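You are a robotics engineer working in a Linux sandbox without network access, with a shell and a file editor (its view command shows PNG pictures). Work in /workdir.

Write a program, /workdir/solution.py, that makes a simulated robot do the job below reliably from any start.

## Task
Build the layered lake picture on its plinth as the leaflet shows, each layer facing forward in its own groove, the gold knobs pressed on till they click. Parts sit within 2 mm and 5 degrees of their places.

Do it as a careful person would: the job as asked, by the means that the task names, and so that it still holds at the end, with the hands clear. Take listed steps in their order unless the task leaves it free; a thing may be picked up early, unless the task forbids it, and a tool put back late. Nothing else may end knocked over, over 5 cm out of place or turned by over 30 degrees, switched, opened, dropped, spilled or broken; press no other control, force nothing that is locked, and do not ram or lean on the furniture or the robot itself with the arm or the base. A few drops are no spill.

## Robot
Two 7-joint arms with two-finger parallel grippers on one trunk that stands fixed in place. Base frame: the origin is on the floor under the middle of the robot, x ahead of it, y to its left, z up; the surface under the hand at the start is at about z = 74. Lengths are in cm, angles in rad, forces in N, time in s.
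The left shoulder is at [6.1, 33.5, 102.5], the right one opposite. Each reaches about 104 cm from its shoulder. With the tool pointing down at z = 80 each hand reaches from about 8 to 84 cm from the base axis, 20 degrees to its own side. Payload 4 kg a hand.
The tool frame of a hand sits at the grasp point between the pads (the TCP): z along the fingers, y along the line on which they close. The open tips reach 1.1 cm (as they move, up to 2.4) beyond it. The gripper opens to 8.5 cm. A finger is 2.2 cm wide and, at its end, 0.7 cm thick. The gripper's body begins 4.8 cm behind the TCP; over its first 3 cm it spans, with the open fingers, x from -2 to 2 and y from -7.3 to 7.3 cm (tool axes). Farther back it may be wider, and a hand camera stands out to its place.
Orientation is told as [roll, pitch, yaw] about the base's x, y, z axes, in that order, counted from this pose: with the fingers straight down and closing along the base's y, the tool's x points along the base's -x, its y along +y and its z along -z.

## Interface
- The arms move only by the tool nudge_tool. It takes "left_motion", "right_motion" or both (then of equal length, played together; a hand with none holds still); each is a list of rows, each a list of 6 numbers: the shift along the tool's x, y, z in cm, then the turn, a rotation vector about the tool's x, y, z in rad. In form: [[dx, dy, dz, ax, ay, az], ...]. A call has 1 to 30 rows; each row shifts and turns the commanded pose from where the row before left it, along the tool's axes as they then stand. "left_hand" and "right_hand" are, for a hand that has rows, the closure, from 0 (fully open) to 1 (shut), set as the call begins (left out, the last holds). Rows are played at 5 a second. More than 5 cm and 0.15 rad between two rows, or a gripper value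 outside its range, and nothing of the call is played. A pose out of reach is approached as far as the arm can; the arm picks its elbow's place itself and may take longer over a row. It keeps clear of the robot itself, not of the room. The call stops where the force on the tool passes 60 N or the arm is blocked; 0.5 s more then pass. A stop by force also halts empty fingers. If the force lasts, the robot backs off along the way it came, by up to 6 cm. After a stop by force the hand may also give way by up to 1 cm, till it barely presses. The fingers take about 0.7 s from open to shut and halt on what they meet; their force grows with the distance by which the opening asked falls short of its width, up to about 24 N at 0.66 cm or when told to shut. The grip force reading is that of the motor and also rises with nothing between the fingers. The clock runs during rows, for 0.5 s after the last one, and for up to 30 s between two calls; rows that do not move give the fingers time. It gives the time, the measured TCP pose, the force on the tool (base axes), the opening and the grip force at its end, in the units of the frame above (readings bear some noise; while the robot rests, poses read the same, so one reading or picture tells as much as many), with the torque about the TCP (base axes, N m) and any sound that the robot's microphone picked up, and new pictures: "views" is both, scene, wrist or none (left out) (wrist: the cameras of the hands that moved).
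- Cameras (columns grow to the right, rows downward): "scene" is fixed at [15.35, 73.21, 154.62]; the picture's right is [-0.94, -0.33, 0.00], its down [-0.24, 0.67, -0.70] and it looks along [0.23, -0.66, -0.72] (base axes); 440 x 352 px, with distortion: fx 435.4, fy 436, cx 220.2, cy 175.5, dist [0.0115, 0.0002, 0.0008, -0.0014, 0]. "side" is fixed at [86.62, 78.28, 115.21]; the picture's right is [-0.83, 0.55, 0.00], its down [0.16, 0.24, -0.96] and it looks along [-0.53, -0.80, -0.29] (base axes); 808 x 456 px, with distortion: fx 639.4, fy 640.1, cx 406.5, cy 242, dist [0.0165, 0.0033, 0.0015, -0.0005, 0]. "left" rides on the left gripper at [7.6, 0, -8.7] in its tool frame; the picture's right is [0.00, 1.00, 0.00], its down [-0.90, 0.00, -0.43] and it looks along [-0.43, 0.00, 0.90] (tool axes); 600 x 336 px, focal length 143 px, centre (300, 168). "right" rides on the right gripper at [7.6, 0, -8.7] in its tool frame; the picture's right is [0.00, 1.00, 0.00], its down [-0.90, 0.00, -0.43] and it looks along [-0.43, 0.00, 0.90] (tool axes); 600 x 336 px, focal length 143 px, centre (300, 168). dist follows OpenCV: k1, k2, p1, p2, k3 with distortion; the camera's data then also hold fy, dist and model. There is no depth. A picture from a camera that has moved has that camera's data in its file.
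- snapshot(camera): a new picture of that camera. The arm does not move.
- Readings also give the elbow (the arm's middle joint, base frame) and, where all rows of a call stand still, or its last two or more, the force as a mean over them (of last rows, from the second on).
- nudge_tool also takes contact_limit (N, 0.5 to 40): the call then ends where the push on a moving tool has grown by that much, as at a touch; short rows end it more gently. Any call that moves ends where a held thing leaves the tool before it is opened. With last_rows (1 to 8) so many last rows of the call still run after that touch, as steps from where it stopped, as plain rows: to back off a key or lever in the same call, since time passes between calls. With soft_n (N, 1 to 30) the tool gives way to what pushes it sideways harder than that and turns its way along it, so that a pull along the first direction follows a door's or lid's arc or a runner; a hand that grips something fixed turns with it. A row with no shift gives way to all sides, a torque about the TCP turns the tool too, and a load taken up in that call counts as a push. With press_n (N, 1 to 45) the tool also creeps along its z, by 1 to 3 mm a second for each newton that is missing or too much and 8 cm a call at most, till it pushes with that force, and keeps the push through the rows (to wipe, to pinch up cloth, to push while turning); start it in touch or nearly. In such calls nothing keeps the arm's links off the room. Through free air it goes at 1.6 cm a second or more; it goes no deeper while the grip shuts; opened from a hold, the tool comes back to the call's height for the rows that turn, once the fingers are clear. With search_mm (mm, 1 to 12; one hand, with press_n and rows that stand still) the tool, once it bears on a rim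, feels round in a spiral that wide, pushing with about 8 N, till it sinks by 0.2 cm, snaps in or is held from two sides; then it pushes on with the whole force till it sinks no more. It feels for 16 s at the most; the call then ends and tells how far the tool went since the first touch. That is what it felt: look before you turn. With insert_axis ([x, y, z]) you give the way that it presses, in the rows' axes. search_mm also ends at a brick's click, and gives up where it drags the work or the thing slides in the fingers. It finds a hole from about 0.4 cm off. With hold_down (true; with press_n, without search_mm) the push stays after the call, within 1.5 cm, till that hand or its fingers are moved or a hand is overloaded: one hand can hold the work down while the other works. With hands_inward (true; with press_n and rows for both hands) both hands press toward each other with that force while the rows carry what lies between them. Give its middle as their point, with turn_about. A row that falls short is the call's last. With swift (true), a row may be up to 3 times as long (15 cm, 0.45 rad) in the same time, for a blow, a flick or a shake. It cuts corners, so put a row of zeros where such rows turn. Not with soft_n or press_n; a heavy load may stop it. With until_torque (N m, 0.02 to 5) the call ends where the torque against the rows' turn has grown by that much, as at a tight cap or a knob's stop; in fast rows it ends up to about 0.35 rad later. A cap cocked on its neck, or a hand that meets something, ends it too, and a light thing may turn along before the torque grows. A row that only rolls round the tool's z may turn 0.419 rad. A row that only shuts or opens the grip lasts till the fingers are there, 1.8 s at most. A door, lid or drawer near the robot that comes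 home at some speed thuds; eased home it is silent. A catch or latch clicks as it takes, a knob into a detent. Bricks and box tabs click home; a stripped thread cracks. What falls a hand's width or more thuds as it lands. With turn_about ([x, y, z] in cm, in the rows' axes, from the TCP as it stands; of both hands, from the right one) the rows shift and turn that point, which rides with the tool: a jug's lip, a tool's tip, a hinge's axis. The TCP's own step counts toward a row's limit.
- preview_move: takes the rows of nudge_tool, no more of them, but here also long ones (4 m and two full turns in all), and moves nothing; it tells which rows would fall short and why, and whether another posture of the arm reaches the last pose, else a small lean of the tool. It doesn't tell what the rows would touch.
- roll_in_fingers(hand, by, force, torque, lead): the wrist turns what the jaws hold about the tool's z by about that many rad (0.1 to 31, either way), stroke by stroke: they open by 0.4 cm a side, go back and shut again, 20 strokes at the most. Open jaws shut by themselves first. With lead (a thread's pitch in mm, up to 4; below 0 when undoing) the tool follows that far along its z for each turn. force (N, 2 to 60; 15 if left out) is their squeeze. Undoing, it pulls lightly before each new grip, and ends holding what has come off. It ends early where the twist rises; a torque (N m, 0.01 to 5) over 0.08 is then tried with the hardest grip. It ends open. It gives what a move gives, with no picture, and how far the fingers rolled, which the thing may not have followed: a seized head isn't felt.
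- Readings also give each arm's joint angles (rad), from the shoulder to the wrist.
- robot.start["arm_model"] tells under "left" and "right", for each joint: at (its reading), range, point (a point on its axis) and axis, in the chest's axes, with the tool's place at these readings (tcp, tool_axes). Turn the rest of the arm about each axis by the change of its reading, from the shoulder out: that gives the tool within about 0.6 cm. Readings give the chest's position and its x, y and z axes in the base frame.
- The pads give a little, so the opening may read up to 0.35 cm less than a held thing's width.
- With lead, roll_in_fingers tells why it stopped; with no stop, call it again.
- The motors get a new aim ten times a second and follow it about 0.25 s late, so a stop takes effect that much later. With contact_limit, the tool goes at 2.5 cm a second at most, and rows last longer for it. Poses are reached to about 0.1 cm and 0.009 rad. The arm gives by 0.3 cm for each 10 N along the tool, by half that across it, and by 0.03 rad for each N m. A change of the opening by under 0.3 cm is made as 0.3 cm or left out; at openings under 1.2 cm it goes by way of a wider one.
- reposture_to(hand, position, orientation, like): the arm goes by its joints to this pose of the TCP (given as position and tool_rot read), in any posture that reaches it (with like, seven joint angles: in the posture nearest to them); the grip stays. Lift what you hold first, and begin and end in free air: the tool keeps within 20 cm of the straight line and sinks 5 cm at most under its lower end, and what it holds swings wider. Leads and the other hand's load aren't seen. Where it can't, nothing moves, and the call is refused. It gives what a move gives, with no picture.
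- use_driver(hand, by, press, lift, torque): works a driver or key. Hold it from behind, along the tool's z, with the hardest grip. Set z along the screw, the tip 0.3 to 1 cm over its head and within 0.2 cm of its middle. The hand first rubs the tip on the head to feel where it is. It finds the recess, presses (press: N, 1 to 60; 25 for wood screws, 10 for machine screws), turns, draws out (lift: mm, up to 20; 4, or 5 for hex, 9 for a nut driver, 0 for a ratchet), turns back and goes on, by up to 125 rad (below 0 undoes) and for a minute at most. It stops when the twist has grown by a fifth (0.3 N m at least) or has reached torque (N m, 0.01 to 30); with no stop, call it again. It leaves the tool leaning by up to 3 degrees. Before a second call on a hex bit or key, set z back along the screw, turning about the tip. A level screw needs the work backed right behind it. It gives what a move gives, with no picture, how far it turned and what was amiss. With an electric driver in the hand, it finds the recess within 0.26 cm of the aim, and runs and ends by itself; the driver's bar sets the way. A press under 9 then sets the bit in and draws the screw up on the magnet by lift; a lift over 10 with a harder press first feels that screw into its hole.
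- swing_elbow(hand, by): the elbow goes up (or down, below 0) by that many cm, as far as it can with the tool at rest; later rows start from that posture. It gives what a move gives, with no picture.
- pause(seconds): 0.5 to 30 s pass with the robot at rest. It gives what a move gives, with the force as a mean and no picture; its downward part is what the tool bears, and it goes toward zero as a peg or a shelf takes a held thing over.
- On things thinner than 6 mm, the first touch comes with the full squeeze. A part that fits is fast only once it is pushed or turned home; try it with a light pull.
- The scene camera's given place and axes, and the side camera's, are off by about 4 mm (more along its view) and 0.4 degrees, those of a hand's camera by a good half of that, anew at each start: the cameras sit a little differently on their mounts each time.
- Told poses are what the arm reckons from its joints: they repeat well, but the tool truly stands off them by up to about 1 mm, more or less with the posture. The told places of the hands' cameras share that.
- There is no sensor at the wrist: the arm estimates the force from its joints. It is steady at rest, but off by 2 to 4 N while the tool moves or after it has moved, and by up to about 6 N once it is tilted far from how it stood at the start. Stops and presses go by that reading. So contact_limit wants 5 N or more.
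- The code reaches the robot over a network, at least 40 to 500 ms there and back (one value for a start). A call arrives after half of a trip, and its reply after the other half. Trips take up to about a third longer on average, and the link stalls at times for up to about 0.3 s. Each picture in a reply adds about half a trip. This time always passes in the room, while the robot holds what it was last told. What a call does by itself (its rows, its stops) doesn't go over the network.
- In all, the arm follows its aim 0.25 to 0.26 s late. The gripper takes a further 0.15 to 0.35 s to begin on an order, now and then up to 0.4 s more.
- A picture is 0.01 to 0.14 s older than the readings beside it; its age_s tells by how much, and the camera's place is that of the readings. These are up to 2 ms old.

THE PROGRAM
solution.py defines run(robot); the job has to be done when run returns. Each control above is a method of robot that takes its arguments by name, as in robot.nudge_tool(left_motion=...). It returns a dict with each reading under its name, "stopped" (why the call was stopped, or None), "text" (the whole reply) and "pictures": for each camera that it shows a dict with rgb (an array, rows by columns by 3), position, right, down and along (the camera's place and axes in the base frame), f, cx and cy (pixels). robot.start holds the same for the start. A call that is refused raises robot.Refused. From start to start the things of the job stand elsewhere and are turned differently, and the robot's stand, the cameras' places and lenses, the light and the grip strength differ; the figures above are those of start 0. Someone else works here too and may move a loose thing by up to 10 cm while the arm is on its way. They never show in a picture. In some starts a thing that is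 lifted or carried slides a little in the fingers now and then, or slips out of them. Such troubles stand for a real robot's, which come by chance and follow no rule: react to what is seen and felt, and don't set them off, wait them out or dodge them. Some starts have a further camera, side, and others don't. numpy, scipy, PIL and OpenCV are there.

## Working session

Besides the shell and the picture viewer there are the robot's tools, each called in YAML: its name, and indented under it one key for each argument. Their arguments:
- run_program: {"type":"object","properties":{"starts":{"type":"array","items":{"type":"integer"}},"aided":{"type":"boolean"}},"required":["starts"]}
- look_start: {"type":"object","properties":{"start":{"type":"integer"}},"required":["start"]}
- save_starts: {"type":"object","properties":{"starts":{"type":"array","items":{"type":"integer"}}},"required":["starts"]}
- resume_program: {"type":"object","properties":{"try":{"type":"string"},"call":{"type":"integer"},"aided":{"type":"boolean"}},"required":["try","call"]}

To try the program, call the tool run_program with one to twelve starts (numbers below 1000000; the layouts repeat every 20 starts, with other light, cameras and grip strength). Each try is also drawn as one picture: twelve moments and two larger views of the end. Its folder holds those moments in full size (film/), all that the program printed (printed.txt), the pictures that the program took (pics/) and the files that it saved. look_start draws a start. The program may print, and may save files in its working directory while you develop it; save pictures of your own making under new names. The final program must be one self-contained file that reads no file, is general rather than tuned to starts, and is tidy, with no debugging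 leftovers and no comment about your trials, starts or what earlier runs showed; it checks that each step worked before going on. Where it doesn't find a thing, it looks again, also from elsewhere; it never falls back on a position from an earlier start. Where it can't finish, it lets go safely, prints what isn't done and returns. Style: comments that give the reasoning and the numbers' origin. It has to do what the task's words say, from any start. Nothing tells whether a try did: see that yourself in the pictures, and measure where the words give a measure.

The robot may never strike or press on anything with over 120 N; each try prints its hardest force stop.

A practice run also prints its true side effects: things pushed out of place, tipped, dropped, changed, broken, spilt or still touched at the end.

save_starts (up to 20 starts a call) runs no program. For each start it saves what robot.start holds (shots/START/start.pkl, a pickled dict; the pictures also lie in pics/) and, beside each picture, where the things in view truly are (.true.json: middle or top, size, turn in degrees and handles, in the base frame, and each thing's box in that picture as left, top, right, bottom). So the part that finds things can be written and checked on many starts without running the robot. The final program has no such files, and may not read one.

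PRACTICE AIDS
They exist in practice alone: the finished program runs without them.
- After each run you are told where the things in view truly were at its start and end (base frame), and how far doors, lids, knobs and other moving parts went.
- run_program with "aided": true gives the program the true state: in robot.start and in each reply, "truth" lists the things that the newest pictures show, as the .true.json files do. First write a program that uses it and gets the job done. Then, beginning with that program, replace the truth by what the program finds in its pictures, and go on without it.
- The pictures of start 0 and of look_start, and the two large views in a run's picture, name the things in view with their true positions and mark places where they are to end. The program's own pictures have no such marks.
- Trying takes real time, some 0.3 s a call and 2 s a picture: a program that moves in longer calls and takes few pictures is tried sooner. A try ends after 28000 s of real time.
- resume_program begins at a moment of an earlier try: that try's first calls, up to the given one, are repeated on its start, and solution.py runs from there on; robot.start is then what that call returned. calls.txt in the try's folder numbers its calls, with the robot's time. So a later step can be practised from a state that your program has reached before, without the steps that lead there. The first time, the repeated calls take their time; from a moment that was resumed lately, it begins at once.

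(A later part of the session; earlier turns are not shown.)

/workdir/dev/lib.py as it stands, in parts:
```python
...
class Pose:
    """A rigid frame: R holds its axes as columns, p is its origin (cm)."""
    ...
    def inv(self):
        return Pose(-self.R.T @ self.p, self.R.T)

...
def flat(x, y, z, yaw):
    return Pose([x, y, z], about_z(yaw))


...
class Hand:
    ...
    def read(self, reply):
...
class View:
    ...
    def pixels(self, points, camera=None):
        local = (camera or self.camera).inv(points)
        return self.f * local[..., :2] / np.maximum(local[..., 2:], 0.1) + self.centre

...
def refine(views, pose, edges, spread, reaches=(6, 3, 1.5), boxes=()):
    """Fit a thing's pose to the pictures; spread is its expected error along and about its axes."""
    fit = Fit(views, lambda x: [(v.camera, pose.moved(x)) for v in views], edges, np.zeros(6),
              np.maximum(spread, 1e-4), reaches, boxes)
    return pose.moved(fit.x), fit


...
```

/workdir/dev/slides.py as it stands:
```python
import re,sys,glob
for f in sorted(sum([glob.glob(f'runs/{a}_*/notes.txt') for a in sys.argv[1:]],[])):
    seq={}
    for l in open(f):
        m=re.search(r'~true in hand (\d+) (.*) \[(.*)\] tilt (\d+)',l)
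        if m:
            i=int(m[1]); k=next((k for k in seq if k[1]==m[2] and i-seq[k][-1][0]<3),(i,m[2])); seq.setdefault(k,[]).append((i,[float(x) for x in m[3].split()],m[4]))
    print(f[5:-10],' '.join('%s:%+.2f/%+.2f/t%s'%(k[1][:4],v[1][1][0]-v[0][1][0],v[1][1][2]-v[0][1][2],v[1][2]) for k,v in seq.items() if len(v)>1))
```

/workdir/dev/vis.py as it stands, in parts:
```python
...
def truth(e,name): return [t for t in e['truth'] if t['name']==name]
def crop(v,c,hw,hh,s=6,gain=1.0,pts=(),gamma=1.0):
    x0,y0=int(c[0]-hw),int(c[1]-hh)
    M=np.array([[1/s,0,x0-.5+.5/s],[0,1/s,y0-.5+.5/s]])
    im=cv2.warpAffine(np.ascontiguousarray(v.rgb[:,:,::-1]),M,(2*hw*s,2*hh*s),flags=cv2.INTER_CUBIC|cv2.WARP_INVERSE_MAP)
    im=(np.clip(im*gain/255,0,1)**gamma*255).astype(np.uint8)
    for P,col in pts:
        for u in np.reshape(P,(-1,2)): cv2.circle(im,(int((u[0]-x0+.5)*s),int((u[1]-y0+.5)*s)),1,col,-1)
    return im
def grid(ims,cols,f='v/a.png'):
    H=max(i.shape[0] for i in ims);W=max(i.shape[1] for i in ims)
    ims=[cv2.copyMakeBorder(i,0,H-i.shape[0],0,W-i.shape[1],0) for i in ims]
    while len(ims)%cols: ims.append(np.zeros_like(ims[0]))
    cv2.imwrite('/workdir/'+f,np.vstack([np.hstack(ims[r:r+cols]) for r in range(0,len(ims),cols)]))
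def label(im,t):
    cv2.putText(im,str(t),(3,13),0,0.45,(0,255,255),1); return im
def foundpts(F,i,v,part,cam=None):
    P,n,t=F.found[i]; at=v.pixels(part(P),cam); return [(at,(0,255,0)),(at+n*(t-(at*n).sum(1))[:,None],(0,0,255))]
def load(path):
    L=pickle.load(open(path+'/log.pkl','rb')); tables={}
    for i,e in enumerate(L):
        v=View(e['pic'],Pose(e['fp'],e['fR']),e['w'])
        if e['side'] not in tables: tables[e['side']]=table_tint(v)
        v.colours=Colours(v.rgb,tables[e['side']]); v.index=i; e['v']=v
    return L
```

```bash
cd /workdir; python3 dev/slides.py 012; f(){ grep -v -e swing -e Traceback -e '^    ' -e '^  File' -e '^$' -e '^<run' runs/012_start$1/notes.txt | cut -c1-200; }; echo == 22; f 22 | tail -n +6 | grep -v -e '  side \[' -e board; for s in 33 24 37 46 55 58; do echo == $s; f $s | grep -e blocked -e '!!' -e depth -e 'no look' -e search -e repos -e sought -e held; done
```

```text
012_start22 groo:+0.06/+0.01/t0 groo:+0.06/+0.02/t0
012_start24 groo:+0.02/-0.01/t0 groo:+0.00/-0.06/t1 sky :+0.02/+0.59/t0 moun:+0.02/+0.57/t2 pine:-0.04/+0.40/t0 lake:-0.03/+0.03/t0 boat:-0.05/+0.67/t0 reed:-0.04/-0.04/t0 wind:+0.01/+0.02/t0 open:-0.07/+1.12/t0
012_start33 groo:+0.06/-0.04/t0 groo:-0.07/-0.09/t0 sky :-0.01/+0.37/t0 moun:-0.06/+1.59/t0 pine:-0.05/-0.03/t0 lake:-0.04/-0.05/t0 boat:+0.00/-0.01/t0 reed:-0.04/+0.02/t0 wind:-0.06/-0.03/t0 open:-0.02/+0.56/t0
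012_start37 groo:-0.11/+0.01/t0 groo:-0.04/+0.01/t0 sky :+0.02/+0.01/t0 moun:-0.03/+0.00/t0 pine:-0.03/+0.03/t0 lake:+0.05/-0.02/t0 boat:-0.04/+0.03/t0 reed:-0.08/-0.03/t0 wind:+0.09/+0.05/t0 open:+0.07/+0.00/t2
012_start46 groo:+0.04/+0.04/t0 groo:+0.09/+0.02/t0 sky :+0.08/-0.01/t0 moun:-0.03/-0.02/t0 pine:+0.03/-0.01/t0 lake:-0.01/+0.02/t0 boat:+0.05/+0.01/t0 reed:+0.09/+0.06/t0 wind:-0.02/+0.01/t0 open:-0.02/-0.01/t1
012_start55 groo:+0.11/-0.07/t0 groo:+0.12/+0.02/t0 sky :+0.06/-0.02/t0 moun:+0.10/-0.02/t0 pine:-0.11/+0.06/t0 lake:+0.08/-0.09/t0 boat:+0.11/+0.00/t0 reed:+0.11/+0.05/t0 wind:-0.02/+0.04/t0 open:-0.06/+0.04/t1
012_start58 groo:+0.14/-0.03/t0 groo:+0.18/-0.03/t0 sky :-0.08/-0.01/t0 moun:+0.00/+0.04/t0 pine:-0.08/-0.02/t0 lake:-0.10/+0.02/t0 boat:+0.07/-0.01/t0 reed:-0.04/+0.02/t0 wind:+0.01/+0.00/t0 open:+0.03/-0.01/t2
== 22
side seen 6 [ 0.06 -0.06 -0.  ] [ 0.01 -0.03  0.22] 75 75
  ~true in hand 7 grooved frame side [-0.23  0.07  4.07] tilt 0
  ~true in hand 8 grooved frame side [-0.17  0.14  4.08] tilt 0
  plinth 8 [-0.02 -0.02 -0.02] -0.08 [0.01 0.01] 166 171
  held 8 [ 0.02 -0.09 -0.2 ] [ 0.4   0.2  -0.01] 68 68
   #25 t45 nudge r {'contact_limit': 6} [42.4   8.73 86.8 ] F [ 1.   0.7 -0.3] w 1.41 stopped in row 5 (right hand): the force on the tool changed by as much as was asked 
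  ~true in hand 9 grooved frame side [-0.21  0.1   4.02] tilt 1
  held 9 [-0.01 -0.05  0.04] [-0.39 -0.02  0.01] 68 68
  side depth [ 0.08 -0.11 -0.25] -0.21218349008748305
  plinth 10 [ 0.1  -0.06 -0.02] -0.42 [0.01 0.02] 129 136
side seen 13 [ 0.18 -0.07 -0.01] [-0.07  0.05  0.2 ] 75 75
  ~true in hand 14 grooved frame side [-0.13  0.14  4.1 ] tilt 0
  ~true in hand 15 grooved frame side [-0.07 -0.12  4.12] tilt 0
  plinth 15 [ 0.02  0.   -0.04] 0.57 [0.02 0.03] 69 77
  held 15 [ 0.03  0.04 -0.27] [ 1.25  0.1  -0.01] 68 69
   #46 t96 nudge r {'contact_limit': 6} [34.04 -1.65 86.94] F [1.5 1.7 0.7] w 1.41 stopped in row 6 (right hand): the force on the tool changed by as much as was asked 
  ~true in hand 16 grooved frame side [-0.38 -0.13  3.96] tilt 10
  held 16 [-0.01 -0.18  1.54] [-0.69  0.05  0.01] 39 68
  side depth [ 0.05 -0.04  0.77] 2.311939944494668
!! set_side (-1,) the side's tenon didn't go home 49
  ~true in hand 17 grooved frame side [-0.38 -0.12  3.96] tilt 10
  ~true in hand 18 grooved frame side [-0.38 -0.16  4.07] tilt 9
== 33
  held 8 [-0.01  0.03  0.05] [ 0.05 -0.15 -0.  ] 69 69
  held 9 [-0.02  0.02  0.03] [ 0.28  0.13 -0.01] 56 69
  side depth [0.05 0.03 0.  ] 0.03433726203188314
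  held 15 [-0.   -0.03  0.02] [ 0.13  0.26 -0.  ] 68 68
  held 16 [-0.01  0.01  0.09] [0.13 0.04 0.01] 68 68
  side depth [ 0.05  0.   -0.01] 0.06985304294127559
   #119 t212 repos l {'hand': 'left'} [27.58 32.53 95.22] F [ 1.  -0.1  0.7] w 1.67  [ 0.41  0.07 -0.17  2.25  0.43  1.12  0.75]
   #178 t314 repos l {'hand': 'left'} [ 47.11  15.44 105.21] F [ 1.  -0.9 -0.1] w 0.27  [ 0.39  0.34 -0.02  1.43  0.01  1.38  0.05]
  held 54 [-0.03 -0.04 -0.46] [-0.09 -0.36  0.29] 64 76
  plate depth [ 0.06 -0.02 -0.03]
  plate depth [ 0.07 -0.01 -0.04]
   #221 t381 repos r {'hand': 'right'} [44.3  -8.71 96.62] F [-1.4  0.5 -0.8] w 3.53  [ 0.58  0.41  0.03  1.6  -0.01  1.13 -1.59]
== 24
  held 8 [-0.01  0.07 -0.42] [ 1.34  0.09 -0.  ] 68 69
  held 9 [-0.   -0.15  0.25] [-1.48  0.   -0.01] 69 69
  side depth [ 0.04  0.01 -0.38] -0.1288825860279701
  held 15 [ 0.04 -0.03 -0.16] [-0.08 -0.96 -0.03] 33 33
  held 16 [-0.04  0.03  0.19] [ 0.03  0.3  -0.  ] 27 32
  side depth [ 0.15 -0.   -0.19] -0.007749237922496377
   #124 t251 repos l {'hand': 'left'} [ 36.24  -6.83 105.2 ] F [-0.5  1.1  0. ] w 0.25  [ 0.92  0.46  0.01  1.23 -0.    1.45  0.14]
  blocked [0. 0. 0.] [ 0.04 -0.03 10.05] [-0.08, -0.31, -0.22]
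   #180 t360 repos l {'hand': 'left'} [ 36.23  -6.92 105.22] F [-1.1  2.4  1.1] w 0.29  [ 0.92  0.46 -0.01  1.24  0.01  1.44  0.13]
  held 54 [ 0.03  0.02 -1.03] [ 0.14 -0.27 -0.16] 71 78
  plate depth [ 0.   -0.01  0.01]
  plate depth [ 0.   -0.   -0.01]
   #224 t441 repos r {'hand': 'right'} [ 48.11 -15.91  96.66] F [ 1.5  1.1 -1. ] w 3.53  [ 0.4   0.41  0.02  1.6  -0.01  1.13 -1.95]
no look [ 26.5 -30.8  75.8]
== 37
  held 8 [ 0.03  0.01 -0.48] [-1.33 -0.03  0.03] 69 69
  held 9 [-0.03  0.1   0.16] [ 0.86  0.15 -0.01] 52 69
  side depth [ 0.03  0.09 -0.45] -0.2768495426779225
  held 15 [-0.01  0.03 -0.55] [ 1.54 -0.12  0.01] 66 69
  held 16 [-0.01 -0.18  0.23] [-1.56 -0.03 -0.  ] 67 69
  side depth [ 0.04  0.08 -0.51] -0.2653474726219258
  blocked [0. 0. 0.] [ 0.   -0.   12.44] [0.17, 0.16, 0.08]
   #122 t204 repos l {'hand': 'left'} [26.   34.11 95.22] F [-1.2 -1.2 -0.2] w 1.67  [-0.45  0.06  0.17  2.26 -0.38  1.16 -0.65]
  blocked [0.02 0.   0.  ] [0.07 0.01 9.56] [-0.2, 0.06, -0.03]
  held 54 [-0.03 -0.04  0.1 ] [-0.12  0.16  0.14] 74 78
  plate depth [0.   0.04 0.  ]
  plate depth [0.11 0.08 0.  ]
== 46
  held 8 [-0.01  0.07 -0.34] [ 1.48 -0.41  0.01] 69 69
  held 9 [0.02 0.04 0.2 ] [-0.09 -0.13 -0.04] 69 69
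  side depth [ 0.08  0.06 -0.3 ] -0.12281985194428557
  held 15 [-0.06 -0.1  -0.09] [ 0.22 -0.1   0.04] 64 68
  held 16 [-0.01  0.06  0.09] [0.09 0.08 0.  ] 57 68
  side depth [ 0.04  0.   -0.11] 0.0011949949670224669
  held 54 [-0.    0.06  0.06] [-0.17 -0.11  0.23] 75 77
  plate depth [ 0.04  0.07 -0.01]
  plate depth [ 0.07  0.09 -0.02]
== 55
  held 8 [-0.07  0.06 -0.46] [1.41 0.09 0.04] 69 69
  held 9 [0.   0.09 0.17] [ 0.67 -0.07  0.  ] 63 68
  side depth [-0.01  0.13 -0.51] -0.32414034884035914
  held 15 [-0.03 -0.07 -0.23] [ 0.12 -0.28 -0.  ] 69 69
  held 16 [-0.02  0.13  0.47] [1.57 0.11 0.02] 67 67
  side depth [ 0.07  0.05 -0.24] 0.26049678157990286
   #119 t193 repos l {'hand': 'left'} [27.02 31.53 95.23] F [ 1.3  0.8 -1.2] w 1.67  [ 0.56  0.05 -0.07  2.27  0.42  1.11  0.77]
  blocked [0. 0. 0.] [ 0.06  0.02 11.53] [-0.17, -0.04, -0.12]
  blocked [0.13 0.   0.  ] [-0.01 -0.01 11.51] [-0.21, 0.01, -0.02]
  blocked [-0.13  0.    0.  ] [ 0.08 -0.01 11.5 ] [-0.42, -0.16, 0.07]
  blocked [0.26 0.   0.  ] [ 0.07 -0.   11.54] [-0.17, -0.09, -0.13]
  held 54 [-0.    0.09  0.01] [0.1  0.16 0.05] 64 77
  plate depth [ 0.06 -0.11  1.54]
   #215 t340 nudge r {'press_n': 12, 'insert_axis': [-0.0069999428334733904, -0.0029999220004123988, 0.9999710002136656], 'search_mm': 3} [38.63 10.84 88.34] F [ 0.2  0.9 -0.5] w 5.57 the right tool w
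  plate depth [ 0.07  0.03 -0.12]
== 58
  held 8 [-0.03 -0.06 -0.14] [0.17 0.21 0.02] 69 69
  held 9 [0.   0.08 0.05] [ 0.23 -0.02 -0.02] 69 69
  side depth [ 0.04  0.09 -0.14] -0.08335136398297038
  held 15 [-0.04  0.15 -0.18] [1.36 0.22 0.02] 55 69
  held 16 [-0.01 -0.04  0.13] [-0.43  0.05  0.01] 47 68
  side depth [ 0.04 -0.01 -0.15] -0.006809938428276041
  held 54 [-0.01  0.01 -0.01] [-0.1  -0.58 -0.16] 71 76
  plate depth [0.12 0.11 0.01]
  plate depth [ 0.15  0.13 -0.01]
```

```bash
cd /workdir && grep -h -B1 -A1 corner runs/012_start55/notes.txt | grep -e corner -e blocked | cut -c1-70 | tr '\n' ';'; echo; cat > dev/t29.py <<'E'
exec(open('dev/vis.py').read())
ims=[]
L=load('runs/012_start24'); last=None
for i,e in enumerate(L):
    r=[t['centre'] for t in truth(e,'pegged paper rose') if t['centre'][0]>34]
    if r and r!=last: print(i,e['tag'],e['t'],r); last=r
for s,i in ((22,15),(37,8),(37,15),(55,8),(33,8),(24,15)):
    L=load(f'runs/012_start{s}'); e=L[i]; v=e['v']
    t=min(truth(e,'grooved frame side'),key=lambda t:np.linalg.norm(t['centre']-v.tool.p))
    P=flat(*t['centre'],np.radians(t['yaw']))*Pose([-.26,0,-5.1])
    Q,F=refine([v],P,side_edges,[.1,.15,.05,.005,.005,.005],(4,2,1.5)); print(s,F.x[:3],F.count,F.sought,P.inv(v.camera.p))
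    ims.append(label(crop(v,v.pixels(P([0,0,6]))*[0,1]+[300,0],22 if s!=24 else 40,42,8,1.6,pts=foundpts(F,0,v,Q)),(s,i)))
grid(ims,3)
E
python3 dev/t29.py
```

```text
  corner -0.0430781309479036 -0.04631594895750693;  corner -0.0636436708140289 -0.10572177138071359;  corner 0.09333682126516686 0.10522104628345919;  corner 0.4039278811153325 -0.15290961466424957;  corner -0.1156485197617368 -0.1168658893648795;  corner -0.048866066061752755 -0.03977361590190359;  corner 0.0563869940044008 0.06694436328219992;
0 look_down<survey 8.1 [[40.1, -23.4, 76.1]]
60 small_looks<run 430.4 [[37.2, -19.0, 75.6]]
22 [ 0.15  0.01 -0.01] 62 69 [ 0.31  7.48 17.55]
37 [ 0.05 -0.13 -0.03] 64 69 [ 0.26 -8.28 18.29]
37 [-0.02  0.13 -0.03] 62 69 [ 0.29  8.32 18.23]
55 [-0.18  0.06 -0.03] 63 69 [-0.12  7.54 17.63]
33 [ 0.12 -0.06  0.  ] 69 69 [ 0.34 -7.46 17.85]
24 [-0.    0.02  0.  ] 32 32 [-7.64 -0.1  17.28]
```

View /workdir/v/a.png

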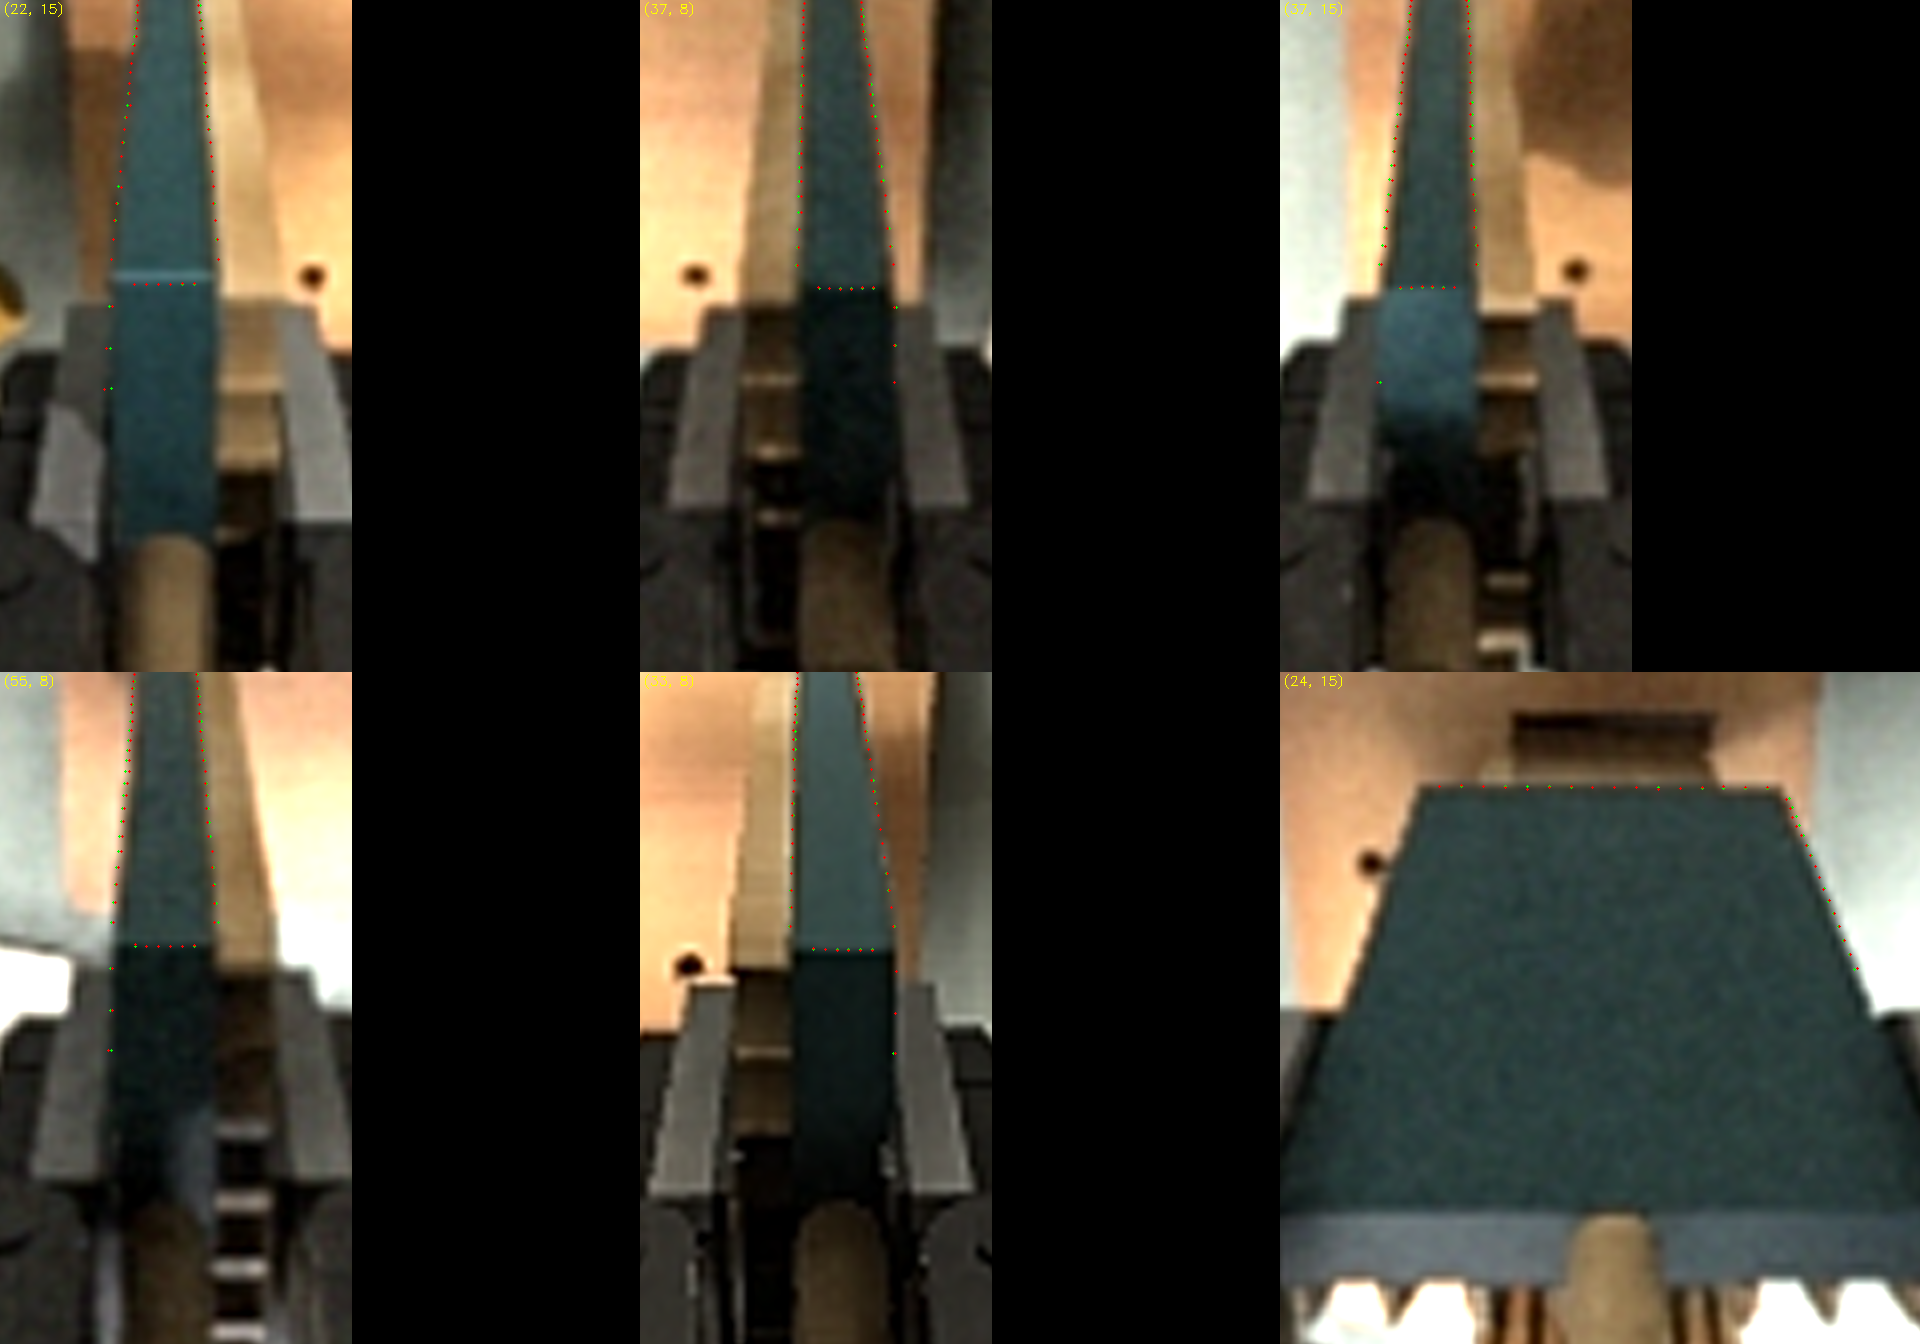

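```bash
cd /workdir && cat > dev/t30.py <<'E'
exec(open('dev/vis.py').read())
ims=[]; D=[]
for s in (33,24,37,46,55,58):
    L=load(f'runs/012_start{s}'); ids=[i for i,e in enumerate(L) if e['tag'].startswith('small_looks')]
    for k in range(0,len(ids),3):
        E=[L[i] for i in ids[k:k+3]]; mid=(E[0]['v'].camera.p+E[2]['v'].camera.p)/2
        t=min((t for e in E for t in e['truth'] if t['name'] in ('gold knob','pegged paper rose')),key=lambda t:np.linalg.norm(t['centre'][:2]-mid[:2]))
        D.append((s,ids[k:k+3],t)); print(s,ids[k],t['name'][:4],t['centre'],t['size'],t['yaw'],t['tilt'],t['foot_top_z'])
        for e in E: ims.append(label(crop(e['v'],e['v'].pixels(t['centre']),19,19,4,1.2),len(D)-1))
pickle.dump(D,open('dev/small.pkl','wb'))
grid(ims,12)
E
python3 dev/t30.py
```

```text
33 60 pegg [24.6, -17.8, 74.8] [2.4, 2.4, 2.6] -107.0 62 [72.7, 76.9]
33 63 pegg [41.1, -19.2, 76.1] [2.4, 2.4, 2.6] -12.0 0 [74.8, 77.4]
33 66 gold [31.6, -16.5, 75.8] [1.9, 1.9, 2.0] 115.0 0 [74.8, 76.8]
33 69 gold [22.9, -6.1, 74.9] [1.9, 1.9, 2.0] 84.0 87 [73.6, 76.2]
24 60 pegg [30.1, -19.8, 76.4] [2.4, 2.4, 2.6] -35.0 3 [75.0, 77.8]
24 63 pegg [37.2, -19.0, 75.6] [2.4, 2.4, 2.6] -138.0 61 [73.6, 77.7]
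24 66 gold [29.0, -10.8, 75.0] [1.9, 1.9, 2.0] 160.0 0 [74.0, 76.0]
37 60 pegg [31.2, -1.4, 75.3] [2.4, 2.4, 2.6] 29.0 0 [74.0, 76.6]
37 63 pegg [41.0, -8.0, 76.1] [2.4, 2.4, 2.6] -83.0 0 [74.8, 77.4]
37 66 gold [26.6, -20.9, 75.8] [1.9, 1.9, 2.0] 178.0 0 [74.8, 76.8]
37 69 gold [24.9, -9.7, 75.8] [1.9, 1.9, 2.0] -20.0 0 [74.8, 76.8]
46 60 pegg [49.5, -9.8, 74.8] [2.4, 2.4, 2.6] 55.0 62 [72.9, 76.7]
46 63 pegg [39.2, -25.8, 76.1] [2.4, 2.4, 2.6] 37.0 0 [74.8, 77.4]
46 66 gold [56.9, -9.7, 74.9] [1.9, 1.9, 2.0] 174.0 90 [73.6, 76.2]
46 69 gold [44.3, -9.8, 74.9] [1.9, 1.9, 2.0] -2.0 90 [73.8, 76.0]
55 61 pegg [38.9, -4.8, 74.8] [2.4, 2.4, 2.6] -22.0 62 [72.7, 76.9]
55 64 pegg [47.1, -1.3, 75.3] [2.4, 2.4, 2.6] -146.0 0 [74.0, 76.6]
55 67 gold [22.6, -10.1, 74.9] [1.9, 1.9, 2.0] 88.0 90 [73.8, 76.0]
55 70 gold [28.5, -8.1, 75.8] [1.9, 1.9, 2.0] -158.0 0 [74.8, 76.8]
58 60 pegg [47.2, -12.1, 75.3] [2.4, 2.4, 2.6] -15.0 180 [74.0, 76.6]
58 63 pegg [35.8, -35.2, 76.1] [2.4, 2.4, 2.6] 11.0 0 [74.8, 77.4]
58 66 gold [34.1, -26.8, 75.0] [1.9, 1.9, 2.0] -112.0 0 [74.0, 76.0]
58 69 gold [48.4, -27.7, 75.8] [1.9, 1.9, 2.0] 94.0 0 [74.8, 76.8]
```

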